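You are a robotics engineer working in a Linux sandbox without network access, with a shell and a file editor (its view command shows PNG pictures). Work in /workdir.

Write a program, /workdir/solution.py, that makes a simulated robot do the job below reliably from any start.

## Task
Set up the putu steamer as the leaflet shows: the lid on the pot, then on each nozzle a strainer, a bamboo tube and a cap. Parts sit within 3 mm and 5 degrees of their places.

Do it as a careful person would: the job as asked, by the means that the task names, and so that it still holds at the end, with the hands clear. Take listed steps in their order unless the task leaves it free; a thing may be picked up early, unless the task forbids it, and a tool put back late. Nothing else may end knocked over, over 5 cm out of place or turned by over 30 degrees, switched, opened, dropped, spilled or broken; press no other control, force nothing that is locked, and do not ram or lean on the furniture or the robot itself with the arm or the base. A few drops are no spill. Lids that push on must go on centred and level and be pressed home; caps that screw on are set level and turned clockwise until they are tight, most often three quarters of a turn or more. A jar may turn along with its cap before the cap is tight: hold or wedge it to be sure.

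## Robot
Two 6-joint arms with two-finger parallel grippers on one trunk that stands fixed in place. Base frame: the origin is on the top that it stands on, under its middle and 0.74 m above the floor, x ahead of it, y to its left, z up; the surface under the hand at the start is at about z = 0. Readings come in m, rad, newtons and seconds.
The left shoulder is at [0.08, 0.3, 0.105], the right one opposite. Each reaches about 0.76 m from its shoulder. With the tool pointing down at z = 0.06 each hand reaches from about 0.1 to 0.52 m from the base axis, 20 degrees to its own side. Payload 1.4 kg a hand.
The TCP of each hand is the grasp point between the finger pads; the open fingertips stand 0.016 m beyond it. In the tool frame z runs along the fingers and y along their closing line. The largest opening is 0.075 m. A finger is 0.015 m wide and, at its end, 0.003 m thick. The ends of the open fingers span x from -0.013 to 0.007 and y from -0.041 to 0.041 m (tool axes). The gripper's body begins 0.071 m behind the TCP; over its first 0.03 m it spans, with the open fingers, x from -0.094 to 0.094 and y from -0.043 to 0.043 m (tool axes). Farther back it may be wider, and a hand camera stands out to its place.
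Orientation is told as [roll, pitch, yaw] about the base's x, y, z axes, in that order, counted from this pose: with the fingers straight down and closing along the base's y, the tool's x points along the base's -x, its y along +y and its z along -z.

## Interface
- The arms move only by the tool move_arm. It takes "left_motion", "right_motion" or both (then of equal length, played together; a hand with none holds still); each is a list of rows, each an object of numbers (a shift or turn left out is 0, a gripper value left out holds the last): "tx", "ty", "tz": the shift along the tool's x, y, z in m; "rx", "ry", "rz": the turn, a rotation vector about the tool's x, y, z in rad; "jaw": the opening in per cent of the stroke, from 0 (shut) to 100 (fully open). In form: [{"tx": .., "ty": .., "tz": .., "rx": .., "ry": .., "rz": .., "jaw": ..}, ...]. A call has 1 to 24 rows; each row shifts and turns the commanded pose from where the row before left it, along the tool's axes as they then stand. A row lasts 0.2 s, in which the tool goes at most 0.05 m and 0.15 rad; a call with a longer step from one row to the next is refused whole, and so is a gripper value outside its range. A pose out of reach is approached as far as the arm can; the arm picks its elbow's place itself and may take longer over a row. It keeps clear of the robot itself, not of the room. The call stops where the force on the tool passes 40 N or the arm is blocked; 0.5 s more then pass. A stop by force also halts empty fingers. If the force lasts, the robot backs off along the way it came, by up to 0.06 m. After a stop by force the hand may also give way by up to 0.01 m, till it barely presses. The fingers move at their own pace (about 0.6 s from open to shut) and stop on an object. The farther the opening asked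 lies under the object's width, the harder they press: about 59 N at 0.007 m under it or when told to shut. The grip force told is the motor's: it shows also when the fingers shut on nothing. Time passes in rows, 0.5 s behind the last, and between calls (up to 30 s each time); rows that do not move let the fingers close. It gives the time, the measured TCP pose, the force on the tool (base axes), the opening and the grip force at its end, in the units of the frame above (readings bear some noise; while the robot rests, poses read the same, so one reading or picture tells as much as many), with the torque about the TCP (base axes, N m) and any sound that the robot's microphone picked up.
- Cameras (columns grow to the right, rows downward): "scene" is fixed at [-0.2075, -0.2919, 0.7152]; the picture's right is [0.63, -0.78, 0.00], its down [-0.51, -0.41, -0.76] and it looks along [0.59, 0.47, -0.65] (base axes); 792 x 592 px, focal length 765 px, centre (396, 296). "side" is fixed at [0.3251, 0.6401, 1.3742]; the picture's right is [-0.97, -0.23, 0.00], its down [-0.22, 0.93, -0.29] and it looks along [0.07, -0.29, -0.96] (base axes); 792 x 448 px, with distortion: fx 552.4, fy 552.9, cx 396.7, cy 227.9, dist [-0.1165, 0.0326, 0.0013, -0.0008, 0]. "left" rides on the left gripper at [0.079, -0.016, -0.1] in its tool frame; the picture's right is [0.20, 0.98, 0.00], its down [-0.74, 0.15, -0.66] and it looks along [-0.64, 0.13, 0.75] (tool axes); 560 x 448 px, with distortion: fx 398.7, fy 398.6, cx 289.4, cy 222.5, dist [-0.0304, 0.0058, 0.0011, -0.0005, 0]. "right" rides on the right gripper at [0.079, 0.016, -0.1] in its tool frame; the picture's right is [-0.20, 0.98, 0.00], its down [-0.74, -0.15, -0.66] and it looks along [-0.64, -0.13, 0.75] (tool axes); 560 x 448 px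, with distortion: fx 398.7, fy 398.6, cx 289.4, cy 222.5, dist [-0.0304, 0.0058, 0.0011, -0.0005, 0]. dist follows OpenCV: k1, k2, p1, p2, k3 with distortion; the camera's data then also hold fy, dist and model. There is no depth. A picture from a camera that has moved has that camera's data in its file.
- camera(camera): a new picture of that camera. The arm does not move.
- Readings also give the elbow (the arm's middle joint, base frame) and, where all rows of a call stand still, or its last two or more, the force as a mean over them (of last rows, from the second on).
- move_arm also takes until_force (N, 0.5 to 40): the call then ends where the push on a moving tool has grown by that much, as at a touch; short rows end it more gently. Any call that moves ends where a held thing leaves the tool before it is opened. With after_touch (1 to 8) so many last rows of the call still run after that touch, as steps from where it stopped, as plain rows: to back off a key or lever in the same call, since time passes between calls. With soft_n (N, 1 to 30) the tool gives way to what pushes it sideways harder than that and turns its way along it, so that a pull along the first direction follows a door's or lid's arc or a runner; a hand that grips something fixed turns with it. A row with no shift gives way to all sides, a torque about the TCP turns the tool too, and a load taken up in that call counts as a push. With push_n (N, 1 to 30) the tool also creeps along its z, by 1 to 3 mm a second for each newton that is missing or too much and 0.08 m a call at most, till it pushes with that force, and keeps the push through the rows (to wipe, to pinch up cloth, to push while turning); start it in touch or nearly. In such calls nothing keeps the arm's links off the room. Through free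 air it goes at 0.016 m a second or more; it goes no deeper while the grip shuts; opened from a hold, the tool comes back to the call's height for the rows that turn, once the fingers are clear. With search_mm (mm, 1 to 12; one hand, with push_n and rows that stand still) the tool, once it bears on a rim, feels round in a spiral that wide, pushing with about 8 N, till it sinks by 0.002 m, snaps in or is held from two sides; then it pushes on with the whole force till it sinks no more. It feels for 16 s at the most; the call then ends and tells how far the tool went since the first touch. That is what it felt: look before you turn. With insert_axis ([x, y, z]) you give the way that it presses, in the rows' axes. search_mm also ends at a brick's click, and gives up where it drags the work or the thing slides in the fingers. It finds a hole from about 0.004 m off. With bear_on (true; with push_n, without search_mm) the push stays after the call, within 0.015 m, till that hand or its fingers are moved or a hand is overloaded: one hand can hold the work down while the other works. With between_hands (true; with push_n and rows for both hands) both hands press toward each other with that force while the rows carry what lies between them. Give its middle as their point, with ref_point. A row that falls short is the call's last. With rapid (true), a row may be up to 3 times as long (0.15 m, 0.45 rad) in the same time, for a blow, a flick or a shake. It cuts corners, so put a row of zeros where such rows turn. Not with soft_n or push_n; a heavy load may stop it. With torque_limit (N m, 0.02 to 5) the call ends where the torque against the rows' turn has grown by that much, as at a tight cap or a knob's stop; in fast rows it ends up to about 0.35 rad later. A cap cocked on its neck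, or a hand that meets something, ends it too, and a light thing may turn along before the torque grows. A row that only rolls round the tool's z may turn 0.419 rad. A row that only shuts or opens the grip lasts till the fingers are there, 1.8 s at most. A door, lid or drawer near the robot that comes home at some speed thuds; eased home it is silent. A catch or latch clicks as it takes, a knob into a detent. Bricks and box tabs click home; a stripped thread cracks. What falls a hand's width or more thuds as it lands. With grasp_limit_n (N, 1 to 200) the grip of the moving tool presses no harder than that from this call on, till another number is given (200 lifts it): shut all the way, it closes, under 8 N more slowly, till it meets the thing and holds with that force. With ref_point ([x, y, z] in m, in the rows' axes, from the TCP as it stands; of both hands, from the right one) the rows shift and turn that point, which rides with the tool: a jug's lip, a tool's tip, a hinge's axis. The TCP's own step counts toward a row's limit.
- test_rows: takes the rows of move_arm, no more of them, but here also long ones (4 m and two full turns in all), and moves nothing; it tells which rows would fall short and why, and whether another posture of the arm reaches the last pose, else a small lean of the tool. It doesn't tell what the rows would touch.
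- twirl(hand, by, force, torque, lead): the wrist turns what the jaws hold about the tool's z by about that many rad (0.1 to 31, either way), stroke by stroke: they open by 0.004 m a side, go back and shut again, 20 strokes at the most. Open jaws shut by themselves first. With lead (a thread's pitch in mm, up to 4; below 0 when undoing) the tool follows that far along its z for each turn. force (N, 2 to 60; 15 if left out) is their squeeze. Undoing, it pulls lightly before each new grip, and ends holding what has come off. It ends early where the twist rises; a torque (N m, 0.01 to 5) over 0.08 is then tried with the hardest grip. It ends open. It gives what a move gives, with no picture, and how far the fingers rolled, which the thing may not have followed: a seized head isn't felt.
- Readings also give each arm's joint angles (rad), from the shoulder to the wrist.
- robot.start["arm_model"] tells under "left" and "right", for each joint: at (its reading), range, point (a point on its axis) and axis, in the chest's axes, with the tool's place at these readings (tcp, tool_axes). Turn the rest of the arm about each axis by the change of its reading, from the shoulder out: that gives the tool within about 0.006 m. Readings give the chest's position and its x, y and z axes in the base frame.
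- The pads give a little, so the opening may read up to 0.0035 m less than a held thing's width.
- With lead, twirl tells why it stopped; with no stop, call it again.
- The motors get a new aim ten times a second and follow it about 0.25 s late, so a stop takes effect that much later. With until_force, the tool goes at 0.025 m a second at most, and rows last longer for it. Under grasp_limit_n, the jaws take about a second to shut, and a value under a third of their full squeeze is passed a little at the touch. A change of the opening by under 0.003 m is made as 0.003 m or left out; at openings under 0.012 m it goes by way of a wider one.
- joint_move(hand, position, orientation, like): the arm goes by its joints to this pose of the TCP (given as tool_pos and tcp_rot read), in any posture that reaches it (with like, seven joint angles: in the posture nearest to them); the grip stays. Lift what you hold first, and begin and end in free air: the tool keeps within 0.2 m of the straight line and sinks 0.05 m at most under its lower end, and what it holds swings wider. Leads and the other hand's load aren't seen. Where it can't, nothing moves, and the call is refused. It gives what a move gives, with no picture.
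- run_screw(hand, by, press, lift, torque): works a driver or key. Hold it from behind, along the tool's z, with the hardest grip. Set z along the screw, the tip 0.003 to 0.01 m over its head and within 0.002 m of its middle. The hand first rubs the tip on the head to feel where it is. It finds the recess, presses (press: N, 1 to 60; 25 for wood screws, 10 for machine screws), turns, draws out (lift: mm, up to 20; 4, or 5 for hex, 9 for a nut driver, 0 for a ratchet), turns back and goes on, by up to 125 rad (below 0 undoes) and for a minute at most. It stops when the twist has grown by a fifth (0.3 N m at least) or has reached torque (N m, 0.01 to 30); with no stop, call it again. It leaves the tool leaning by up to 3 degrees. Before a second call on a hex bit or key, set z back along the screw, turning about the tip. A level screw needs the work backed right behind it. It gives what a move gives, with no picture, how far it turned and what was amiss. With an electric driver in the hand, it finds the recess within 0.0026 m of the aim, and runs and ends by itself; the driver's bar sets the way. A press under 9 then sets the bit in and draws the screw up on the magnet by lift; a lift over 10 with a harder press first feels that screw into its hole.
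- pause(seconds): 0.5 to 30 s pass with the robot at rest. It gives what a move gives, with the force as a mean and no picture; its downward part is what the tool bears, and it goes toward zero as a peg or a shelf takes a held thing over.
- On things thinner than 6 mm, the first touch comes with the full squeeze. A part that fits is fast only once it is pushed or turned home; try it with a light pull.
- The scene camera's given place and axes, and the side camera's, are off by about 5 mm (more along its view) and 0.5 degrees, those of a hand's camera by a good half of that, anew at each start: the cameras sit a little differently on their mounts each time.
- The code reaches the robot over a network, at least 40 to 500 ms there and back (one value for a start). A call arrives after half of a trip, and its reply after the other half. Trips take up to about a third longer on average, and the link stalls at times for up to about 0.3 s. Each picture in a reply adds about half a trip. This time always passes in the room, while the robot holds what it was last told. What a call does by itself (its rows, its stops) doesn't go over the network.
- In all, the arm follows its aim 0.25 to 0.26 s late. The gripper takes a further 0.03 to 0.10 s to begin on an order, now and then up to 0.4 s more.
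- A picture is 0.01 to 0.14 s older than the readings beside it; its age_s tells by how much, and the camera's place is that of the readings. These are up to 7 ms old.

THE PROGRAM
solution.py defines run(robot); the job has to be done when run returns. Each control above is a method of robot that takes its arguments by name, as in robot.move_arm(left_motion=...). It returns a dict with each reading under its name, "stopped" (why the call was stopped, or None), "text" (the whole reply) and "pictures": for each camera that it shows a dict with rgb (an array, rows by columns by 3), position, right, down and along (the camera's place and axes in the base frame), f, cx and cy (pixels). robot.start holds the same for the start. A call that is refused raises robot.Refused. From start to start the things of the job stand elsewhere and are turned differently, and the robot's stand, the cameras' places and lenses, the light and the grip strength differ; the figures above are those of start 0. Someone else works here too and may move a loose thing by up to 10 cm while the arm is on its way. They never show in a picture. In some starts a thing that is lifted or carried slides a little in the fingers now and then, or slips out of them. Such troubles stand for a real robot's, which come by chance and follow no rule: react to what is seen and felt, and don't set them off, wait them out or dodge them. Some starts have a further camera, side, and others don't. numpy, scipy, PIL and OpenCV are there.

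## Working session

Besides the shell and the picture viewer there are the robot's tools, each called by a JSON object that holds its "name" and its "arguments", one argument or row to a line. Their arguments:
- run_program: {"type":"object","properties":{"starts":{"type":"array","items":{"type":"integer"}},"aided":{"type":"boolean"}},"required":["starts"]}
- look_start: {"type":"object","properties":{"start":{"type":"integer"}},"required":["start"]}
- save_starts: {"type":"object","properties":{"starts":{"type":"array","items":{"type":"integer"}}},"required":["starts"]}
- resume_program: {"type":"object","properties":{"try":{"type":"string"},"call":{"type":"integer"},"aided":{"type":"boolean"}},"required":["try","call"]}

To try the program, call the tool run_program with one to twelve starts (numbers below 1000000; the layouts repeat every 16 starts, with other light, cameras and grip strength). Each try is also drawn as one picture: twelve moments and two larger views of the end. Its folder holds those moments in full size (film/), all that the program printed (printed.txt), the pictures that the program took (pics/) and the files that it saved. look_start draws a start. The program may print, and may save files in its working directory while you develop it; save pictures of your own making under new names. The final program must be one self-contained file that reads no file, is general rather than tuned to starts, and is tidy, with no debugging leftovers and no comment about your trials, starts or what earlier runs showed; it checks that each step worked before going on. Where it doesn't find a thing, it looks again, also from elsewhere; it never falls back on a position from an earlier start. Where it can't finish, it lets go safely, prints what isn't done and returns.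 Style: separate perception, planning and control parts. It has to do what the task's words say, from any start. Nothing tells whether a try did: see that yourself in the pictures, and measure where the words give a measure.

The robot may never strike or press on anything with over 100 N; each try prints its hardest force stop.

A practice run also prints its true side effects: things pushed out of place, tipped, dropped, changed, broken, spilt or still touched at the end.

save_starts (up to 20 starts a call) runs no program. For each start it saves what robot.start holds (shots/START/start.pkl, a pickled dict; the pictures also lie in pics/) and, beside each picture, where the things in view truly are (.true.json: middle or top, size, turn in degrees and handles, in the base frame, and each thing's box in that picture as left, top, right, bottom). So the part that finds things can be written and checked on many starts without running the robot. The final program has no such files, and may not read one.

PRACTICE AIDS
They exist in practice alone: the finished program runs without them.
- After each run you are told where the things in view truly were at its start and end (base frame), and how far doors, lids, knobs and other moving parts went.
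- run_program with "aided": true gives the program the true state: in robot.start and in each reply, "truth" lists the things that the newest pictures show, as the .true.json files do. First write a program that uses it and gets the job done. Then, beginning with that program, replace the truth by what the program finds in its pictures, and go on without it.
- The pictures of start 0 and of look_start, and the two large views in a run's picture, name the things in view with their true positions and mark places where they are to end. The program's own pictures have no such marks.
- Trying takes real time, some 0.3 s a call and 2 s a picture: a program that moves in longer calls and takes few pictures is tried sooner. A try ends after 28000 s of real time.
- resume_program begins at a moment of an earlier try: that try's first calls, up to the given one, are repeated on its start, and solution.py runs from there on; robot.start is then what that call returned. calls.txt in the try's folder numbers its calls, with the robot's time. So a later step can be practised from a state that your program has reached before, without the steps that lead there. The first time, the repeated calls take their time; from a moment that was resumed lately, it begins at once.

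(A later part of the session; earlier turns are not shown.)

{"name": "run_program", "arguments": {
  "starts": [20,26,21],
  "aided": true
}}

```text
start 20: the program ran to its end; ended at 510 s after 299 calls; force stops 0; side effects: none; picture: runs/014_start20/film.png
truly, at the start (base frame, m): putu pot middle [0.356, 0.316, 0.038], turned 141.0 degrees; nozzle lid middle [0.643, 0.386, 0.019], turned -57.0 degrees; brass strainer middle [0.455, 0.097, 0.007], turned 109.0 degrees; bamboo tube middle [0.347, -0.112, 0.04], turned -170.0 degrees; wooden cap middle [0.269, 0.09, 0.015], turned 109.0 degrees; brass strainer middle [0.536, 0.154, 0.007], turned 155.0 degrees; bamboo tube middle [0.48, 0.197, 0.04], turned -48.0 degrees; wooden cap middle [0.344, 0.048, 0.015], turned -138.0 degrees; brass strainer middle [0.439, 0.47, 0.007], turned 120.0 degrees; bamboo tube middle [0.121, 0.082, 0.04], turned -64.0 degrees; wooden cap middle [0.248, -0.008, 0.015], turned -133.0 degrees; steamer leaflet middle [0.673, 0.044, 0.133], turned -137.0 degrees
truly, at the end (base frame, m): putu pot middle [0.356, 0.316, 0.038], turned 141.0 degrees; nozzle lid middle [0.356, 0.315, 0.086], turned -66.0 degrees; bamboo tube middle [0.305, 0.352, 0.118], turned -96.0 degrees; wooden cap middle [0.412, 0.34, 0.165], turned 168.0 degrees; bamboo tube middle [0.412, 0.34, 0.118], turned -25.0 degrees; wooden cap middle [0.348, 0.254, 0.165], turned -114.0 degrees; bamboo tube middle [0.348, 0.254, 0.118], turned -4.0 degrees; wooden cap middle [0.305, 0.353, 0.165], turned -81.0 degrees
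Setback: the held thing left the tool (test)
Setback: the held thing left the tool (test)
The steamer is set up.

start 26: the program ran to its end; ended at 831 s after 404 calls; force stops 0; side effects: none; picture: runs/014_start26/film.png
truly, at the start (base frame, m): putu pot middle [0.394, 0.001, 0.038], turned 179.0 degrees; nozzle lid middle [0.664, -0.042, 0.019], turned 174.0 degrees; brass strainer middle [0.201, -0.08, 0.007], turned 50.0 degrees; bamboo tube middle [0.189, -0.174, 0.04], turned 168.0 degrees; wooden cap middle [0.327, 0.201, 0.015], turned 47.0 degrees; brass strainer middle [0.634, 0.126, 0.007], turned -12.0 degrees; bamboo tube middle [0.125, -0.003, 0.04], turned 143.0 degrees; wooden cap middle [0.417, -0.158, 0.015], turned 142.0 degrees; brass strainer middle [0.506, 0.143, 0.007], turned 107.0 degrees; bamboo tube middle [0.186, 0.172, 0.04], turned 3.0 degrees; wooden cap middle [0.219, -0.001, 0.015], turned 1.0 degrees; steamer leaflet middle [0.444, -0.347, 0.133], turned -172.0 degrees
truly, at the end (base frame, m): putu pot middle [0.394, 0.001, 0.038], turned 179.0 degrees; nozzle lid middle [0.394, 0.002, 0.086], turned 174.0 degrees; brass strainer middle [0.45, 0.027, 0.097], turned 112.0 degrees; bamboo tube middle [0.189, -0.174, 0.04], turned 168.0 degrees; wooden cap middle [0.327, 0.201, 0.015], turned 47.0 degrees; brass strainer middle [0.387, -0.06, 0.097], turned -48.0 degrees; bamboo tube middle [0.125, -0.003, 0.04], turned 143.0 degrees; wooden cap middle [0.417, -0.158, 0.015], turned 142.0 degrees; brass strainer middle [0.219, 0.063, 0.016], turned -34.0 degrees; bamboo tube middle [0.186, 0.172, 0.04], turned 3.0 degrees; wooden cap middle [0.219, -0.001, 0.015], turned 1.0 degrees; steamer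 leaflet middle [0.444, -0.347, 0.133], turned -172.0 degrees
Setback: the held thing left the tool (test)
Setback: the planned grip on the strainer doesn't fit any more
Setback: a pose is out of the left arm's reach
Setback: the strainer can't be put down there as it lies in the fingers
Setback: the strainer isn't where it was
Setback: the strainer isn't where it was
Setback: no strainer can be reached
Setback: the strainer isn't where it was
Setback: the strainer isn't where it was
Setback: no strainer can be reached
Setback: the strainer isn't where it was
Not in place: 1 of 3 strainers, 3 of 3 tubes, 3 of 3 caps.

start 21: the program ran to its end; ended at 1275 s after 587 calls; force stops 0; side effects: none; picture: runs/014_start21/film.png
truly, at the start (base frame, m): putu pot middle [0.351, 0.244, 0.038], turned -132.0 degrees; nozzle lid middle [0.612, 0.324, 0.019], turned -134.0 degrees; brass strainer middle [0.226, 0.143, 0.007], turned 107.0 degrees; bamboo tube middle [0.385, -0.032, 0.04], turned -141.0 degrees; wooden cap middle [0.207, -0.127, 0.015], turned -19.0 degrees; brass strainer middle [0.437, 0.454, 0.007], turned 78.0 degrees; bamboo tube middle [0.234, 0.007, 0.04], turned 134.0 degrees; wooden cap middle [0.16, 0.27, 0.015], turned -89.0 degrees; brass strainer middle [0.498, 0.512, 0.007], turned 160.0 degrees; bamboo tube middle [0.513, 0.106, 0.04], turned -158.0 degrees; wooden cap middle [0.128, 0.027, 0.015], turned 154.0 degrees; steamer leaflet middle [0.576, -0.097, 0.133], turned -146.0 degrees
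truly, at the end (base frame, m): putu pot middle [0.3, 0.347, 0.038], turned -140.0 degrees; nozzle lid middle [0.299, 0.346, 0.086], turned -175.0 degrees; bamboo tube middle [0.243, 0.372, 0.118], turned -70.0 degrees; wooden cap middle [0.305, 0.285, 0.165], turned 32.0 degrees; brass strainer middle [0.243, 0.373, 0.097], turned 112.0 degrees; bamboo tube middle [0.305, 0.285, 0.118], turned -167.0 degrees; wooden cap middle [0.201, 0.259, 0.015], turned -86.0 degrees; bamboo tube middle [0.349, 0.381, 0.118], turned -124.0 degrees; wooden cap middle [0.349, 0.382, 0.165], turned -124.0 degrees; steamer leaflet middle [0.571, -0.093, 0.133], turned -148.0 degrees
Setback: the lid isn't where it was
Setback: the pot isn't where it was
Setback: the held thing left the tool (test)
Setback: the held thing left the tool (test)
Setback: the left arm finds no clear way
Setback: the fingers haven't closed on the cap
Setback: no cap can be reached
Setback: the fingers haven't closed on the cap
Setback: the fingers haven't closed on the cap
Setback: no cap can be reached
Setback: the planned grip on the cap doesn't fit any more
Setback: stopped in row 13 (left hand): the force on the tool changed by as much as was asked; the commanded pose now lies on the row's line, as far along as the tool got
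Setback: no cap can be reached
Setback: the left arm finds no clear way
Not in place: 1 of 3 caps.
```

```bash
cd /workdir/dev; grep -nE "^(take|put|lay|release|TROUBLE|INJ|rake|set_down)" ../runs/014_start26/log.txt | sed -n '4,60p' | cut -c1-120; echo; grep -nE "^(take|put|lay|release|TROUBLE|INJ|rake|set_down)" ../runs/014_start21/log.txt | cut -c1-120 | grep -vE "tube"
```

```text
76:take strainer[0.506 0.150 0.000] (cpu 31)
87:put strainer[0.504 0.150 0.019] seat2 (cpu 32)
88:INJECTED DROP strainer
90:TROUBLE the held thing left the tool (test)
106:take strainer[0.634 0.133 0.000] (cpu 38)
118:put strainer[0.634 0.134 0.022] seat2 (cpu 39)
131:release strainer[0.388 -0.054 0.092] seat2 (cpu 41)
139:take strainer[0.203 -0.076 0.000] (cpu 43)
150:put strainer[0.202 -0.075 0.020] seat0 (cpu 44)
161:release strainer[0.450 0.033 0.091] seat0 (cpu 46)
170:rake strainer[0.513 0.047 0.000] (cpu 58)
192:rake strainer[0.503 0.085 0.000] (cpu 74)
214:take strainer[0.534 0.059 0.000] (cpu 83)
219:TROUBLE the planned grip on the strainer doesn't fit any more
228:take strainer[0.534 0.059 0.001] (cpu 87)
240:lay strainer[0.533 0.059 0.023] spot[0.29 0.13 0.00]L88 (cpu 88)
256:take strainer[0.285 0.130 -0.000] (cpu 92)
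267:lay strainer[0.284 0.130 0.021] spot[0.29 0.13 0.00]L0 (cpu 93)
272:TROUBLE a pose is out of the left arm's reach
275:set_down strainer[0.287 0.129 0.035] (cpu 94)
276:lay strainer[0.287 0.129 0.035] spot[0.29 0.13 0.00]L178 (cpu 94)
289:take strainer[0.290 0.128 0.000] (cpu 97)
301:lay strainer[0.293 0.126 0.024] spot[0.29 0.13 0.00]L88 (cpu 98)
320:take strainer[0.289 0.129 -0.000] (cpu 116)
334:lay strainer[0.290 0.128 0.022] spot[0.26 -0.06 0.00]L90 (cpu 117)
348:take strainer[0.256 -0.063 0.000] (cpu 119)
359:lay strainer[0.257 -0.061 0.021] spot[0.26 -0.10 0.00]L0 (cpu 120)
360:TROUBLE the strainer can't be put down there as it lies in the fingers
363:set_down strainer[0.258 -0.062 0.034] (cpu 120)
364:lay strainer[0.258 -0.062 0.034] spot[0.26 -0.06 0.00]L0 (cpu 120)
371:TROUBLE a pose is out of the left arm's reach
373:set_down strainer[0.255 -0.061 0.036] (cpu 130)
374:lay strainer[0.255 -0.061 0.036] spot[0.26 -0.10 0.00]L179 (cpu 130)
388:take strainer[0.255 -0.096 0.000] (cpu 134)
400:lay strainer[0.249 -0.089 0.020] spot[0.22 0.06 0.00]L88 (cpu 135)
417:take strainer[0.221 0.070 0.000] (cpu 140)
423:TROUBLE the strainer isn't where it was
433:take strainer[0.224 0.066 -0.000] (cpu 147)
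437:TROUBLE the strainer isn't where it was
447:TROUBLE no strainer can be reached
456:take strainer[0.221 0.069 0.000] (cpu 152)
463:TROUBLE the strainer isn't where it was
473:take strainer[0.224 0.066 0.000] (cpu 162)
477:TROUBLE the strainer isn't where it was
487:TROUBLE no strainer can be reached
496:take strainer[0.221 0.069 0.000] (cpu 167)
503:TROUBLE the strainer isn't where it was

27:take lid[0.606 0.318 0.000] (cpu 17)
42:put lid[0.605 0.320 0.023] seatNone (cpu 19)
98:TROUBLE the lid isn't where it was
101:set_down lid[0.352 0.240 0.085] (cpu 46)
102:lay lid[0.352 0.240 0.085] spot[0.58 0.35 0.00]L0 (cpu 46)
123:take lid[0.574 0.352 -0.000] (cpu 137)
137:put lid[0.574 0.352 0.023] seatNone (cpu 139)
143:TROUBLE the pot isn't where it was
146:set_down lid[0.378 0.229 0.102] (cpu 142)
147:lay lid[0.378 0.229 0.102] spot[0.58 0.29 0.00]L0 (cpu 142)
167:take lid[0.577 0.286 -0.000] (cpu 151)
181:put lid[0.577 0.287 0.028] seatNone (cpu 153)
199:release lid[0.294 0.345 0.067] seatNone (cpu 156)
208:take strainer[0.220 0.143 0.001] (cpu 160)
219:put strainer[0.217 0.142 0.023] seat0 (cpu 161)
221:INJECTED DROP strainer
223:TROUBLE the held thing left the tool (test)
234:take strainer[0.331 0.264 0.078] (cpu 165)
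245:put strainer[0.331 0.263 0.124] seat0 (cpu 166)
259:release strainer[0.343 0.382 0.091] seat0 (cpu 167)
267:take strainer[0.492 0.509 -0.001] (cpu 170)
278:put strainer[0.491 0.509 0.022] seat2 (cpu 170)
290:release strainer[0.299 0.284 0.091] seat2 (cpu 172)
298:take strainer[0.431 0.452 -0.000] (cpu 174)
309:put strainer[0.430 0.451 0.020] seat1 (cpu 175)
320:release strainer[0.236 0.372 0.091] seat1 (cpu 176)
424:take cap[0.199 -0.128 -0.000] (cpu 195)
438:put cap[0.200 -0.129 0.017] seat0 (cpu 196)
439:INJECTED DROP cap
441:TROUBLE the held thing left the tool (test)
455:take cap[0.121 0.027 0.000] (cpu 202)
467:put cap[0.121 0.027 0.021] seat0 (cpu 203)
479:release cap[0.342 0.383 0.151] seat0 (cpu 204)
487:take cap[0.373 -0.073 0.000] (cpu 206)
499:put cap[0.373 -0.072 0.017] seat2 (cpu 207)
511:release cap[0.299 0.284 0.150] seat2 (cpu 209)
520:take cap[0.154 0.271 0.001] (cpu 212)
521:TROUBLE the left arm finds no clear way
530:take cap[0.154 0.271 0.001] (cpu 223)
548:TROUBLE the fingers haven't closed on the cap
558:TROUBLE no cap can be reached
560:TROUBLE a pose is out of the left arm's reach
568:take cap[0.153 0.270 0.000] (cpu 252)
585:TROUBLE the fingers haven't closed on the cap
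595:take cap[0.153 0.270 0.000] (cpu 264)
612:TROUBLE the fingers haven't closed on the cap
639:TROUBLE no cap can be reached
648:take cap[0.153 0.270 0.000] (cpu 302)
656:TROUBLE the planned grip on the cap doesn't fit any more
667:take cap[0.153 0.270 0.000] (cpu 314)
683:TROUBLE stopped in row 13 (left hand): the force on the tool changed by as much as was asked; the commanded pose now
693:take cap[0.295 0.286 0.151] (cpu 327)
705:put cap[0.295 0.287 0.195] seat2 (cpu 329)
715:release cap[0.298 0.287 0.151] seat2 (cpu 330)
724:TROUBLE no cap can be reached
733:rake cap[0.153 0.267 0.000] (cpu 395)
749:TROUBLE the left arm finds no clear way
```

```bash
cd /workdir/dev; sed -n '42,166p' ../runs/014_start21/log.txt | sed -E 's/ (tub|cap|str):[A-Z]*[0-9.]+[sx0-9]*(\[[^]]*\])?//g' | cut -c1-170
```

```text
put lid[0.605 0.320 0.023] seatNone (cpu 19)
    c35 74s l m16 at[483.1 284.1 182.0] t33 err[-1.5 1.8 -3.1] F[2 0 -4] gap23.2 
    c36 78s l m16 at[340.2 242.5 123.4] t25 err[0.3 1.0 -0.1] F[1 0 -5] gap23.2 
  #21 left c37 0.4s lid*:0.75[-6 -3 1]
  #22 scene c38 0.3s lid*:0.89[-6 -3 1]
  #23 side c39 0.3s
      miss [0.2 1.4 23.7] lean 0.3
    c40 82s l m5 at[338.4 242.7 113.2] t25 err[-0.5 1.0 0.5] F[1 1 -4] gap23.2 
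    c41 84s l m4 at[338.4 241.8 112.8] t25 err[-0.5 0.1 0.1] F[1 -0 -4] gap23.2 
  #24 left c42 0.4s lid*:0.76[-7 -3 1]
  #25 scene c43 0.3s lid*:0.84[-7 -3 1]
  #26 side c44 0.3s
      miss [-1.5 0.4 12.5] lean 0.2
    c45 88s l m8 at[342.7 241.7 107.8] t27 err[4.6 -0.1 11.5] F[-2 -1 2] gap23.2 
  #27 left c46 0.4s lid*:0.78[-7 -3 0]t1
  #28 scene c47 0.3s lid*:0.86[-7 -3 0]t1
  #29 side c48 0.3s
      miss [3.5 0.2 8.1] lean 1.0
    c49 95s l m19 at[343.5 241.3 107.4] t30 err[9.0 -0.2 12.6] F[-2 0 -1] gap23.2 
  #30 left c50 0.4s lid*:0.76[-7 -3 1]t1
  #31 scene c51 0.3s lid*:0.87[-7 -3 1]t1
  #32 side c52 0.3s
      miss [4.4 -0.7 8.3] lean 0.8
    c53 99s l m8 at[343.3 240.9 115.6] t30 err[-0.4 -0.0 -2.6] F[0 0 -5] gap23.2 
    c54 101s l m5 at[337.8 241.4 111.0] t30 err[0.3 -0.8 -1.0] F[0 -1 -4] gap23.2 
    c55 103s l m4 at[336.6 241.4 111.9] t30 err[-0.8 -0.9 0.1] F[1 -1 -3] gap23.2 
    c56 104s l m4 at[336.7 241.8 111.9] t30 err[-0.7 -0.5 0.1] F[-0 -0 -4] gap23.2 
  #33 left c57 0.4s lid*:0.76[-7 -3 -0]
  #34 scene c58 0.3s lid*:0.87[-7 -3 -0]
  #35 side c59 0.3s
      miss [-2.7 -0.6 11.6] lean 0.1
    c60 109s l m8 at[342.9 241.4 107.5] t32 err[5.8 -0.8 12.0] F[-0 -2 2] gap23.2 
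  #36 left c61 0.5s lid*:0.79[-7 -3 -0]
  #37 scene c62 0.3s lid*:0.85[-7 -3 -0]
  #38 side c63 0.3s
      miss [4.1 -0.6 8.7] lean 0.3
    c64 115s l m14 at[342.3 240.5 106.7] t35 err[6.2 2.1 12.4] F[-2 0 -1] gap23.2 
    c65 118s l m14 at[341.7 243.4 106.9] t35 err[9.1 0.0 12.8] F[-1 -0 -1] gap23.2 
  #39 left c66 0.5s lid*:0.81[-7 -3 0]
  #40 scene c67 0.3s lid*:0.86[-7 -3 0]
  #41 side c68 0.3s
      miss [3.0 1.4 8.2] lean 0.6
    c69 123s l m8 at[341.4 243.1 114.6] t35 err[-0.7 -0.1 -2.8] F[0 1 -5] gap23.2 
    c70 124s l m4 at[336.9 243.1 111.1] t35 err[-0.4 0.6 -0.1] F[1 1 -4] gap23.2 
  #42 left c71 0.6s lid*:0.82[-7 -3 1]
  #43 scene c72 0.4s lid*:0.81[-7 -3 1]
  #44 side c73 0.3s
      miss [-2.3 1.7 11.6] lean 0.4
    c74 129s l m8 at[343.6 242.8 106.9] t38 err[6.6 0.6 12.3] F[0 1 2] gap23.2 
  #45 left c75 0.5s lid*:0.81[-7 -3 1]
  #46 scene c76 0.3s lid*:0.81[-7 -3 1]
  #47 side c77 0.3s
      miss [4.8 1.0 8.3] lean 0.5
    c78 136s l m18 at[347.9 236.3 111.4] t42 err[11.0 1.4 18.8] F[-3 -1 0] gap23.2 
    c79 140s l m18 at[345.2 240.2 111.8] t42 err[14.0 -0.0 19.6] F[-0 -1 0] gap23.2 
  #48 left c80 16.4s lid*:MISSED0.22 lid*:MISSED0.33 lid*:MISSED0.29
TROUBLE the lid isn't where it was
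recover (cpu 46)
    c81 160s l m11 at[345.2 241.0 123.4] t42 err[-0.2 0.7 -3.5] F[0 -0 -5] gap23.2 
set_down lid[0.352 0.240 0.085] (cpu 46)
lay lid[0.352 0.240 0.085] spot[0.58 0.35 0.00]L0 (cpu 46)
    c82 165s l m18 at[517.3 264.5 211.6] t57 err[-1.4 -1.0 -2.6] F[-1 -0 -5] gap23.0 
    c83 169s l m18 at[569.2 351.8 51.5] t38 err[-0.9 -1.3 2.8] F[-2 -1 -5] gap23.0 
  #49 left c84 83.2s lid*:MISSED0.32 lid*:MISSED0.30 lid*:MISSED0.30
    c85 201s l m5 at[571.3 352.5 45.0] t38 err[1.0 -0.6 6.5] F[0 -1 -2] gap23.0 
    c86 203s l m4 at[571.0 352.2 43.0] t38 err[0.9 -0.9 4.6] F[1 -1 -0] gap23.0 
    c87 204s l m4 at[570.2 352.5 41.7] t38 err[0.1 -0.6 3.1] F[1 -1 -1] gap23.0 
    c88 206s l m6 at[569.5 352.1 38.4] t38 err[-0.7 -1.0 6.9] F[-1 -1 0] gap23.0 
    c89 209s l m9 at[569.5 352.3 38.2] t38 err[-0.9 0.1 -1.6] F[-0 -0 3] gap23.0 
    c90 211s l m1 at[569.5 351.6 38.4] t38 err[-0.8 -0.6 -1.4] F[-1 -1 -0] gap36.0 
    c91 214s l m9 at[554.3 354.0 66.4] t37 err[-1.0 -0.5 -14.1] F[-0 -0 -1] gap36.0 
  #50 left c92 0.5s
  #51 scene c93 1.8s
  #52 side c94 0.7s
    c95 222s l m11 at[398.9 382.5 158.3] t12 err[3.1 -1.3 -2.3] F[0 -0 1] gap75.0 
  #53 left c96 1.2s NEW:lid[0.57 0.35 -0.00][-5 -4 -1]
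  #54 scene c97 0.3s lid:0.82[-5 -4 -0]
  #55 side c98 0.3s lid:0.82[-5 -4 -1]
fill lid (cpu 136)
  #56 scene c99 0.3s lid:0.80[-5 -4 -1]
  #57 side c100 0.3s lid:0.82[-5 -4 -1]
take lid[0.574 0.352 -0.000] (cpu 137)
    c101 228s l m1 at[398.2 381.9 157.5] t12 err[2.3 -1.5 -2.5] F[1 -0 -1] gap48.0 
    c102 231s l m11 at[561.5 352.1 76.8] t20 err[0.1 1.0 2.3] F[-2 0 -0] gap48.0 
  #58 left c103 0.2s lid:0.80[-5 -4 -1]
    c104 233s l m4 at[562.2 352.1 77.2] t20 err[0.8 1.4 2.8] F[0 0 1] gap48.0 
    c105 236s l m8 at[569.7 352.1 38.9] t20 err[0.9 1.1 3.5] F[1 -0 0] gap48.0 
  #59 left c106 0.3s lid:0.78[-5 -4 -1]
    c107 238s l m4 at[569.2 352.8 34.9] t20 err[0.4 1.3 2.6] F[1 0 0] gap48.0 
    c108 240s l m4 at[568.6 352.2 31.4] t20 err[-0.2 0.8 -1.0] F[-0 1 1] gap48.0 
    c109 241s l m1 at[569.4 351.7 29.2] t20 err[0.6 0.4 -3.2] F[3 -1 -0] gap23.5 
    c110 244s l m10 at[570.3 351.1 52.5] t20 err[1.3 -0.1 -0.5] F[-1 1 -4] gap23.5 
  #60 left c111 0.4s lid*:0.74[-6 -5 -0]
  #61 scene c112 0.3s lid*:0.87[-6 -4 0]
  #62 side c113 0.8s lid*:0.98[-6 -4 -0] pot:GONE0.00 DEL:pot[0.35 0.24 -0.00]
put lid[0.574 0.352 0.023] seatNone (cpu 139)
    c114 250s l m13 at[493.9 291.5 137.7] t30 err[26.8 1.0 12.1] F[5 1 -4] gap23.2 
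    c115 254s l m13 at[371.7 231.7 130.6] t27 err[33.6 -10.2 16.3] F[4 -1 -4] gap23.5 
  #63 left c116 0.4s lid*:HIDDEN0.15
  #64 scene c117 0.9s NEW:pot[0.30 0.35 0.00][-1 1 -1]
  #65 side c118 0.8s pot:0.81[-1 1 -1]
TROUBLE the pot isn't where it was
recover (cpu 142)
    c119 261s l m14 at[372.4 230.8 143.2] t27 err[0.9 -1.0 -2.5] F[-1 -0 -5] gap23.5 
set_down lid[0.378 0.229 0.102] (cpu 142)
lay lid[0.378 0.229 0.102] spot[0.58 0.29 0.00]L0 (cpu 142)
    c120 264s l m13 at[499.3 248.6 155.2] t28 err[-3.1 -0.5 -0.0] F[-1 -1 -6] gap23.5 
    c121 268s l m13 at[575.4 285.5 53.6] t21 err[3.8 -2.5 10.0] F[-3 -1 -4] gap23.2 
  #66 left c122 0.4s lid*:HIDDEN0.33
    c123 270s l m6 at[574.5 286.2 41.7] t21 err[2.7 -1.8 7.8] F[-2 -0 -5] gap23.2 
    c124 272s l m4 at[570.8 287.7 33.0] t20 err[-1.1 -0.2 -1.7] F[-2 -0 -4] gap23.2 
    c125 274s l m6 at[571.8 287.6 30.1] t20 err[-0.2 -0.4 2.6] F[2 0 -2] gap23.2 
    c126 276s l m7 at[571.6 287.0 29.9] t20 err[-0.5 -0.6 -1.1] F[-1 1 1] gap23.2 
    c127 277s l m1 at[571.4 287.3 29.4] t20 err[-0.7 -0.3 -1.6] F[0 -1 1] gap36.2 
    c128 280s l m8 at[561.8 287.6 60.1] t19 err[-2.3 0.3 -11.4] F[0 -0 -1] gap36.2 
  #67 left c129 0.6s
  #68 scene c130 2.1s pot:0.69[0 1 -1]
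  #69 side c131 1.2s pot:0.94[0 1 -1]
    c132 290s l m17 at[279.4 177.9 167.6] t7 err[1.9 -0.3 0.3] F[2 -1 2] gap75.0 
  #70 left c133 1.2s pot:0.82[-5 -2 -0] NEW:lid[0.58 0.29 -0.00][-5 -4 -0]
  #71 scene c134 0.3s lid:0.81[-6 -4 -0] pot:0.65x17[-5 -2 -1]
  #72 side c135 0.3s lid:0.75[-6 -4 -0] pot:0.86[-5 -2 -1]
fill lid (cpu 150)
  #73 scene c136 0.3s lid:0.82[-6 -4 -0] pot:0.65[-5 -2 -1]
  #74 side c137 0.3s lid:0.75[-6 -4 -0] pot:0.85[-5 -2 -1]
```

View /workdir/runs/014_start21/film.png

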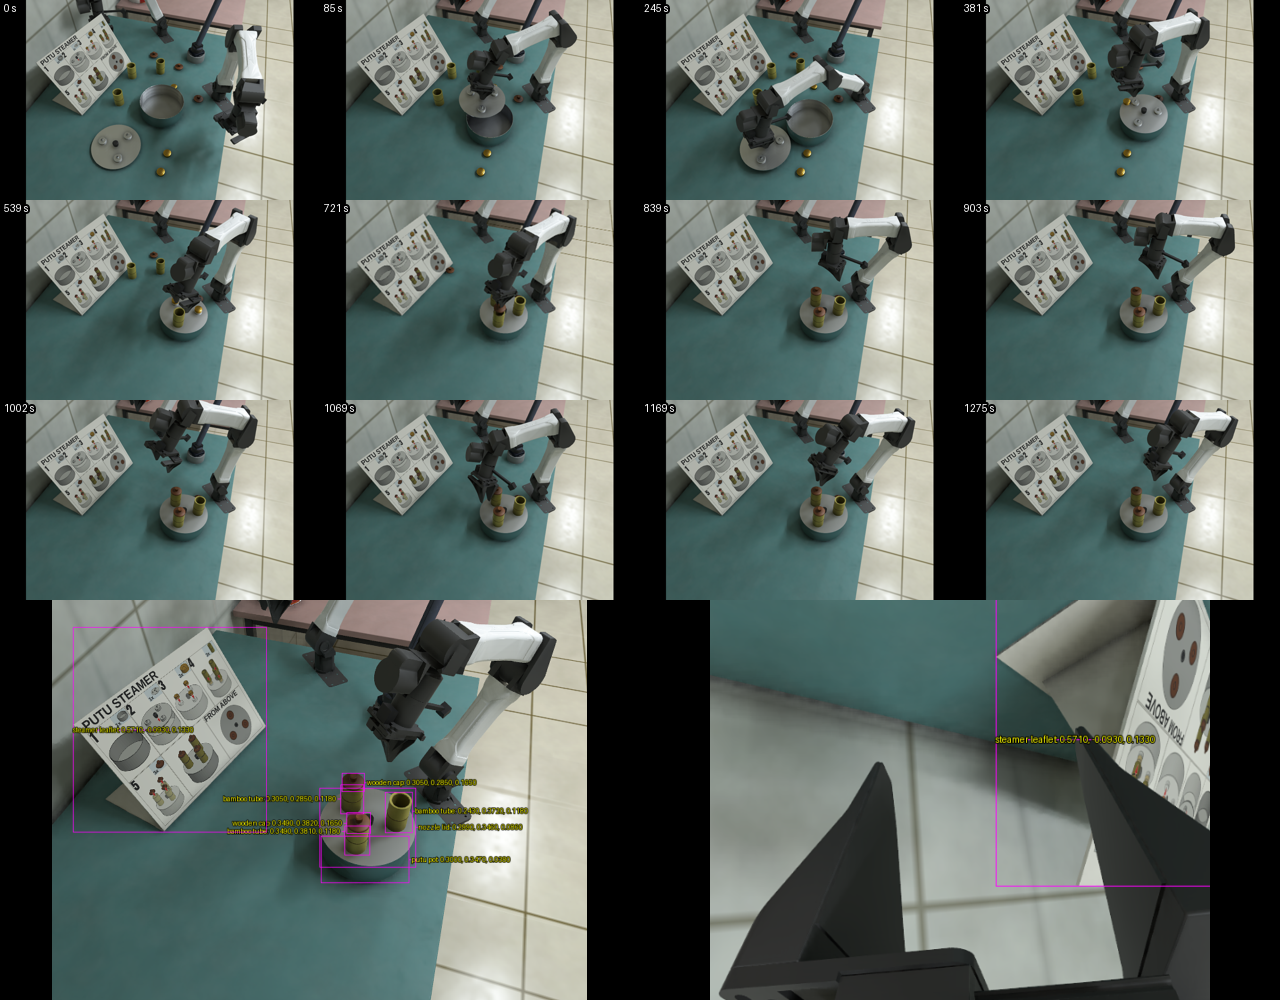

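```bash
cd /workdir/dev; wc -l src/*; cat build.sh; cat src/j_job.py
```

```text
   127 src/a_head.py
   194 src/b_parts.py
   135 src/c_arm.py
   244 src/d_track.py
   239 src/f_world.py
   318 src/g_view.py
    98 src/g_wsight.py
   371 src/h_plan.py
   122 src/i_hand.py
   441 src/j_job.py
  2289 total
#!/bin/bash
cd /workdir/dev
cat src/*.py > ../solution.py
[ "$1" = final ] || cat hook.py >> ../solution.py
for a in "$@"; do
[ "$a" = noside ] && sed -i "s/^_NOSIDE=False/_NOSIDE=True/" ../solution.py
[[ "$a" == drop=* ]] && sed -i "s/^_DROP={}/_DROP=dict(${a#drop=})/" ../solution.py
done
python -c "import ast;ast.parse(open('../solution.py').read())"


# ======================================================================================================
# The job
# ======================================================================================================

REST = np.array([0, -0.55, 1.8, 1.4, np.pi / 2, 0])
STEP_LIMIT = 45
SETBACK_LIMIT = 10


class Job:
    """Works through the leaflet's steps, going by what is seen to be in place."""

    def __init__(self, robot):
        self.robot = robot
        self.world = World(robot.start)
        self.sight = Sight(robot, self.world)
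        self.hands = [Hand(robot, self.world, arm) for arm in self.world.arms.values()]
        self.hand = self.hands[0]
        self.views = {hand: 0 for hand in self.hands}

    # --- the order of work ---

    def do(self):
        """Does the job as far as it can be done, and leaves the hands empty and clear."""
        self.begin()
        setbacks, most = 0, 0
        for _ in range(STEP_LIMIT):
            try:
                if self.step():
                    return
            except Trouble as trouble:
                print("Setback:", trouble)
                setbacks += 1
                self.recover()
            placed = sum(bool(thing.seat) for thing in self.world.things)
            if placed > most:
                setbacks, most = 0, placed
                self.forget_failures()
            if setbacks >= SETBACK_LIMIT:
                break
            for hand in self.hands:
                hand.planner.whim = 0.3 * max(setbacks - 1, 0)
        with contextlib.suppress(Trouble):
            self.rest()

    def step(self):
        """Does the next thing that is needed. Tells whether the job is done."""
        self.survey()
        self.audit()
        part, seats = self.next_step()
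        if part:
            self.fill(part, seats)
            return False
        self.inspect()
        self.rest()
        self.sight.look_round()
        return not self.next_step()[0]

    def forget_failures(self):
        for hand in self.hands:
            hand.planner.failures.clear()

    @contextlib.contextmanager
    def trying_at(self, place):
        """Notes it if the hand at work fails at a place."""
        try:
            yield
        except Trouble:
            self.hand.planner.failures.append(place)
            raise

    def undone(self):
        """The parts that aren't in their places."""
        lacking = {part: part.count - sum(bool(thing.seat) for thing in self.world.of(part))
                   for part in (LID, STRAINER, TUBE, CAP)}
        return [f"{count} of {part.count} {part.name}s" if part.count > 1 else f"the {part.name}"
                for part, count in lacking.items() if count]

    def placed(self, part, nozzle=None):
        return next((thing for thing in self.world.of(part) if thing.seat and thing.seat.nozzle == nozzle), None)

    def next_step(self):
        """The kind of part that comes next, and the seats that still lack one."""
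        pots, lid = self.world.of(POT), self.placed(LID)
        if not lid:
            return LID, [Seat(pot, [0, 0, 67 * MM], 8 * MM) for pot in pots[:1]]
        for part in (STRAINER, TUBE, CAP):
            seats = []
            for nozzle, (x, y) in enumerate(MM * NOZZLES):
                if self.placed(part, nozzle):
                    continue
                if part is STRAINER:
                    seats.append(Seat(lid, [x, y, 23 * MM], 8 * MM, [lid.carrier], nozzle))
                elif part is TUBE:
                    seats.append(Seat(lid, [x, y, 11 * MM], 25 * MM, [lid.carrier, self.placed(STRAINER, nozzle)], nozzle))
                else:
                    seats.append(Seat(self.placed(TUBE, nozzle), [0, 0, 72 * MM], 8 * MM, [], nozzle))
            if seats:
                return part, seats
        return None, []

    def fill(self, part, seats):
        """Puts one part on one of some seats, or else brings one a step closer to that."""
        self.sight.look_round()
        things = [thing for thing in self.world.loose(part) if thing.confirmed]
        if not things or not seats:
            raise Trouble(f"no {part.name} is found" if seats else "the pot isn't found")
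        strays = [thing for thing in things if thing.position[2] > 0.05]
        for choice in filter(None, (strays, things)):
            plan = self.onward_plan(choice, seats) or self.relay_plan(choice, seats)
            if plan:
                return self.carry_out(plan)
        for thing, hand in itertools.product(things, self.hands):
            if hand.planner.raking(thing) is not None:
                self.switch_to(hand)
                with self.trying_at(thing.position):
                    return self.rake(thing)
        self.forget_failures()
        raise Trouble(f"no {part.name} can be reached")

    # --- choosing a hand, a thing, a grip and a target ---

    def direct_plan(self, things, targets):
        """A plan for one of some things and the first target that allows one; the hand at work comes first."""
        for hand in sorted(self.hands, key=lambda hand: hand is not self.hand):
            found = [(hand.planner.grip(thing, targets), thing) for thing in things]
            found = [(targets.index(entry[2]), -entry[0], Plan(hand, thing, *entry[1:])) for entry, thing in found if entry]
            if found:
                return min(found, key=lambda entry: entry[:2])[2]
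        return None

    def onward_plan(self, things, seats):
        """A plan that seats a thing, the far seats first, or else turns a fallen one towards upright."""
        origin = self.hand.arm.model.origin
        plan = self.direct_plan([thing for thing in things if not thing.fallen],
                                sorted(seats, key=lambda seat: -flat_distance(seat.place, origin)))
        for thing in things:
            if thing.fallen and not plan:
                leans = [max(lean_of(thing.frame()) - turn * DEG, 0) for turn in (92, 78)]
                leans += [np.pi - lean for lean in leans if thing.part is TUBE]
                places = self.handy_places(thing)
                plan = self.direct_plan([thing], [Spot(place, lean) for lean in leans for place in places])
        return plan

    def handy_places(self, thing):
        """Free places on the table at a good distance from the nearer arm, on the side of a thing."""
        origin = min((hand.arm.model.origin for hand in self.hands), key=lambda at: flat_distance(at, thing.position))
        toward = (origin + 0.3 * unit((thing.position - origin) * [1, 1, 0])) * [1, 1, 0]
        return self.hand.planner.free_places(thing, toward)[:60:6]

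    def relay_plan(self, things, seats):
        """A plan that moves a thing to a place on the table from which there is an onward plan."""
        for thing in things:
            midway = self.hand.planner.free_places(thing, (thing.position + seats[0].place) / 2)[:60:3]
            for place in self.handy_places(thing) if thing.fallen else midway:
                spot = Spot(place, lean_of(thing.frame()) if thing.fallen else 0.0)
                plan = self.direct_plan([thing], [spot])
                if not plan:
                    continue
                tools, worth = plan.hand.planner.placings(thing, thing.handle, spot, plan.grip, HEADINGS)
                for index in np.argsort(-worth)[:min((worth > 0).sum(), 9 if thing.fallen else 1):3]:
                    with thing.imagined(tools[index] @ inverse(plan.grip)):
                        if self.onward_plan([thing], seats):
                            spot.headings = HEADINGS[index] + DEG * np.array([0, -5, 5]) if thing.fallen else HEADINGS
                            return plan
        return None

    # --- looking ---

    def begin(self):
        """Takes in the first pictures, and draws both hands back from the work."""
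        for name in [*self.world.fixed, *self.world.arms]:
            self.sight.look(name, self.robot.start)
        for hand in self.hands:
            arm = hand.arm
            with contextlib.suppress(Trouble):
                inwards = unit((arm.model.origin - arm.tool()[:3, 3]) * [1, 1, 0])
                hand.move(hand.straight(shifted(arm.tool(), 0.07 * inwards + [0, 0, 0.04])), 0.6)
                self.sight.look(arm.side)
                hand.travel(REST)
                self.sight.look(arm.side)
        self.sight.look_round()

    def survey(self):
        """Looks from place to place until all parts are found and the arm's errors are known."""
        world, sight, hand = self.world, self.sight, self.hand
        interest = {}
        for _ in range(8):
            things = [thing for thing in world.things if not thing.carrier or thing.part is LID]
            unsure = [not thing.carrier and (not thing.confirmed or thing.misses > 0) for thing in things]
            missing = any(len(world.of(part)) < part.count for part in PARTS)
            if not any(unsure) and not missing and self.views[hand] >= 3:
                return
            targets = np.vstack([SEARCH_GRID] + [carry(thing.frame(), [0, 0, thing.part.patch[1]]) for thing in things])
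            weights = [(1.0 if doubt else 0.15) * interest.get(thing, 1) for thing, doubt in zip(things, unsure)]
            posture, quality = hand.planner.viewpoint(
                targets, np.r_[5 * missing * sight.promise / sight.promise.sum(), weights])
            sight.promise *= 1 - 0.7 * quality[:len(SEARCH_GRID)]
            for thing, share in zip(things, quality[len(SEARCH_GRID):]):
                interest[thing] = interest.get(thing, 1) * (1 - 0.7 * share)
            hand.travel(posture, FULL_OPENING)
            sight.look(hand.arm.side)
            self.views[hand] += 1
            if self.views[hand] == 3:
                sight.leaflet_merit = 0.0
            if missing:
                sight.look_round()

    def inspect(self):
        """Looks at the finished steamer from close by."""
        hand = self.hand
        with contextlib.suppress(Trouble):
            tops = np.array([carry(thing.frame(), thing.part.middle) for thing in self.world.of(CAP) + self.world.of(TUBE)])
            hand.travel(hand.planner.viewpoint(tops, np.ones(len(tops)))[0], FULL_OPENING)
            self.sight.look(hand.arm.side)
        self.audit()

    def audit(self):
        """Counts as placed what is seen to sit in its seat, and no longer what is seen to have left it."""
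        for thing in list(self.world.things):
            if thing.seat and not self.world.bears(thing):
                if thing.misses > 5 and thing.part is not LID:
                    self.sight.lose_fallen(thing)
                elif not thing.seat.bears(thing):
                    thing.seat = None
                    thing.put(thing.frame(), spreads(2, 2, 2, 2))
        part, seats = self.next_step()
        for seat in seats:
            for thing in [thing for thing in self.world.loose(part) if thing.confirmed and seat.bears(thing)][:1]:
                self.assign(thing, seat)
                self.fix(thing, seat)

    def check(self, thing):
        """Looks with the hand's camera; a thing has to be where it was, unless it is hidden. Tells which it is."""
        verdict = self.sight.look(self.hand.arm.side).get(thing)
        if verdict not in ("seen", "hidden") or thing not in self.world.things:
            raise Trouble(f"the {thing.part.name} isn't where it was")
        return verdict == "seen"

    def watch(self, thing):
        """Looks how a thing lies in the fingers, where it may have slid."""
        thing.loosen(1, 0.5, 1, 1)
        seen = self.check(thing)
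        if thing.part is LID or not seen:
            self.sight.look_round()

    @staticmethod
    def assign(thing, seat):
        """Expects a thing at a seat."""
        frame = seat.frame() @ standing([0, 0, 0], yaw_of(inverse(seat.frame()) @ thing.frame()))
        thing.put(frame, spreads(3, 0.01 if thing.part.round else 5, 2.5, 3), seat.base)

    @staticmethod
    def fix(thing, seat):
        """Counts a thing as placed."""
        thing.level(seat.offset[2, 3])
        thing.seat, thing.misses = seat, 0

    # --- handling ---

    def rest(self):
        self.hand.travel(REST)

    def switch_to(self, hand):
        if hand is not self.hand:
            self.rest()
            self.hand = hand
            self.survey()

    def carry_out(self, plan):
        self.switch_to(plan.hand)
        with self.trying_at(plan.thing.position):
            self.take(plan.thing, plan.grip)
        with self.trying_at(plan.target.place):
            (self.put if isinstance(plan.target, Seat) else self.lay)(plan.thing, plan.target)

    def take(self, thing, grip):
        """Takes a thing and lifts it clear."""
        hand, arm, part, handle = self.hand, self.hand.arm, thing.part, thing.handle
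        hand.travel(arm.solve(backed_off(thing.frame() @ grip, handle)), wide_opening(handle))
        if not self.check(thing):
            self.sight.look_round()
        if thing not in self.world.things or hand.planner.pickings(thing, grip[None])[0] < 0:
            raise Trouble(f"the planned grip on the {part.name} doesn't fit any more")
        hand.settle(backed_off(thing.frame() @ grip, handle), 3 * MM)
        hand.move(hand.straight(raised(thing.frame() @ grip, 3 * MM)), 0.3, until_force=12)
        self.check(thing)
        hand.settle(thing.frame() @ grip, 1.2 * MM)
        hand.handle = handle
        hand.set_opening(0, grasp_limit_n=200 if part is LID else 30)
        if not hand.grips():
            thing.misses += 1
            raise Trouble(f"the fingers haven't closed on the {part.name}")
        lifted = hand.straight(raised(arm.tool(), (45 if thing.position[2] > 0.05 else 25) * MM))
        thing.put(thing.frame(), spreads(1, 1, 1.5, 0.7), arm)
        arm.load = part.mass
        hand.move([arm.joints, *lifted], 0.25)
        self.watch(thing)

    def bring(self, thing, target):
        """Carries the thing in the hand over a target. Returns how the tool's pose there follows from a height."""
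        hand = self.hand
        worth = hand.planner.placings(thing, hand.handle, target, inverse(thing.local()), target.headings)[1]
        if worth.max() < 0:
            raise Trouble(f"the {thing.part.name} can't be put down there as it lies in the fingers")

        def above(height):
            return raised(target.tools(thing.part, inverse(thing.local()), target.headings[worth.argmax()]), height)

        hand.travel(hand.arm.solve(above(target.depth + 15 * MM)))
        return above

    def put(self, thing, seat):
        """Seats the thing in the hand, lets go and checks the result."""
        hand, arm, part = self.hand, self.hand.arm, thing.part

        def miss():
            self.watch(thing)
            if seat.base not in self.world.things or seat.base.misses > 2:
                raise Trouble(f"the {seat.base.part.name} isn't where it was")
            return seat.miss(thing)

        above = self.bring(thing, seat)
        miss()
        # A heavy part drifts outwards as its weight comes off the soft arm.
        aim = 2.7 * MM * part.mass * unit((arm.model.origin - thing.position) * [1, 1, 0])
        for reach in MM * np.array([4, 6, 8, 10] if part is LID else [3, 4, 5]):
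            for _ in range(4):
                hand.settle(shifted(above(seat.depth + 4 * MM), aim))
                aside, _, lean = miss()
                if np.linalg.norm(aside - aim) < 1.2 * MM and lean < 1.2 * DEG:
                    break
            hand.move(hand.straight(shifted(above(-3 * MM), aim)), 0.12)
            aside, height, _ = miss()
            if height > 2.3 * MM:
                hand.wiggle(shifted(above(-3 * MM), -np.clip(1.5 * aside, -reach, reach)), reach)
                height = miss()[1]
            if height <= 2.3 * MM:
                return self.release(thing, seat)
            aim = np.clip(aim - 0.5 * aside, -2 * MM, 2 * MM)
            hand.move(hand.straight(raised(arm.tool(), 10 * MM)), 0.2)
        raise Trouble(f"the {part.name} doesn't go into its seat")

    def let_go(self):
        """Opens the fingers, after the arm has stopped bearing what they hold."""
        hand, arm = self.hand, self.hand.arm
        heavy, arm.load = arm.load > 0.2, 0.0
        if heavy:
            hand.play([arm.joints], 0.2)
        hand.set_opening(narrow_opening(hand.handle))

    def release(self, thing, seat):
        """Lets go of a thing on its seat, backs off and checks how it sits."""
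        hand = self.hand
        self.let_go()
        self.assign(thing, seat)
        hand.move(hand.straight(backed_off(hand.arm.tool(), hand.handle)), 0.3)
        self.check(thing)
        if not seat.bears(thing):
            raise Trouble(f"the {thing.part.name} doesn't sit right")
        self.fix(thing, seat)

    def lay(self, thing, spot):
        """Puts the thing in the hand on the table, and looks how it has come to rest."""
        hand = self.hand
        above = self.bring(thing, spot)
        thing.loosen(1, 0.5, 1, 1)
        self.sight.look(hand.arm.side)
        hand.settle(above(5 * MM), 2 * MM)
        hand.move(hand.straight(above(-2 * MM)), 0.12)
        self.let_go()
        self.sight.lose(thing)
        hand.move(hand.straight(backed_off(hand.arm.tool(), hand.handle)), 0.3)
        self.sight.look(hand.arm.side)
        self.sight.look_round()

    def rake(self, thing):
        """Moves a thing that no grip reaches a little way, with the tips of the shut fingers."""
        hand = self.hand
        for _ in range(2):
            way = hand.planner.raking(thing)
            if way is None:
                raise Trouble(f"the {thing.part.name} can't be reached")
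            hand.travel(hand.arm.solve(way[0]), 0.0)
            self.check(thing)
        press = (8 + 20 * thing.part.mass) * MM
        hand.settle(way[0], 1.5 * MM)
        hand.move(hand.straight(raised(way[1], -press)), 0.15)
        hand.move(hand.straight(raised(way[2], -press)), 0.12)
        self.sight.lose(thing)
        hand.move(hand.straight(way[3]), 0.3)
        self.sight.look_round()

    def set_down(self, thing):
        """Puts the thing in the hand on the nearest free place of the table, upright if it can be."""
        hand, planner = self.hand, self.hand.planner
        for lean, place in itertools.product((0.0, lean_of(thing.frame())), planner.free_places(thing, thing.position)[:90:2]):
            spot = Spot(place, lean)
            if planner.placings(thing, hand.handle, spot, inverse(thing.local()), HEADINGS)[1].max() > 1.2:
                return self.lay(thing, spot)
        raise Trouble(f"there is no place to set the {thing.part.name} down")

    def recover(self):
        """Brings the hand back to free air, empty."""
        hand, arm = self.hand, self.hand.arm
        thing = self.world.held(arm)
        for _ in range(3):
            if thing and thing is self.world.held(arm) and hand.grips():
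                with contextlib.suppress(Trouble):
                    hand.move(hand.straight(raised(arm.tool(), 15 * MM)), 0.2)
                with contextlib.suppress(Trouble):
                    return self.set_down(thing)
        with contextlib.suppress(Trouble):
            if thing and thing is self.world.held(arm):
                self.sight.lose_fallen(thing)
                self.let_go()
                self.suspect_seats(thing)
            for other in self.world.things:
                if other.carrier and not other.seat:
                    other.put(other.frame(), spreads(3, 3, 3, 3))
            if arm.tool()[2, 3] < 0.21:
                hand.play(hand.straight(backed_off(arm.tool(), TUBE.handle)), 0.3)
        self.sight.look(arm.side)
        self.sight.look_round()

    def suspect_seats(self, fallen):
        """A thing that fell close to a free seat may have landed there."""
        part, seats = self.next_step()
        for seat in seats:
            if part is fallen.part and flat_distance(seat.place, fallen.position) < part.radius + 20 * MM:
                frame = standing(seat.place + [0, 0, 3 * MM], yaw_of(fallen.frame()))
                self.world.things.append(Thing(part, self.world.belief, frame, spreads(6, 0.01 if part.round else 10, 5, 5)))


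def run(robot):
    job = Job(robot)
    job.do()
    undone = job.undone()
    print("Not in place: " + ", ".join(undone) + "." if undone else "The steamer is set up.")
```

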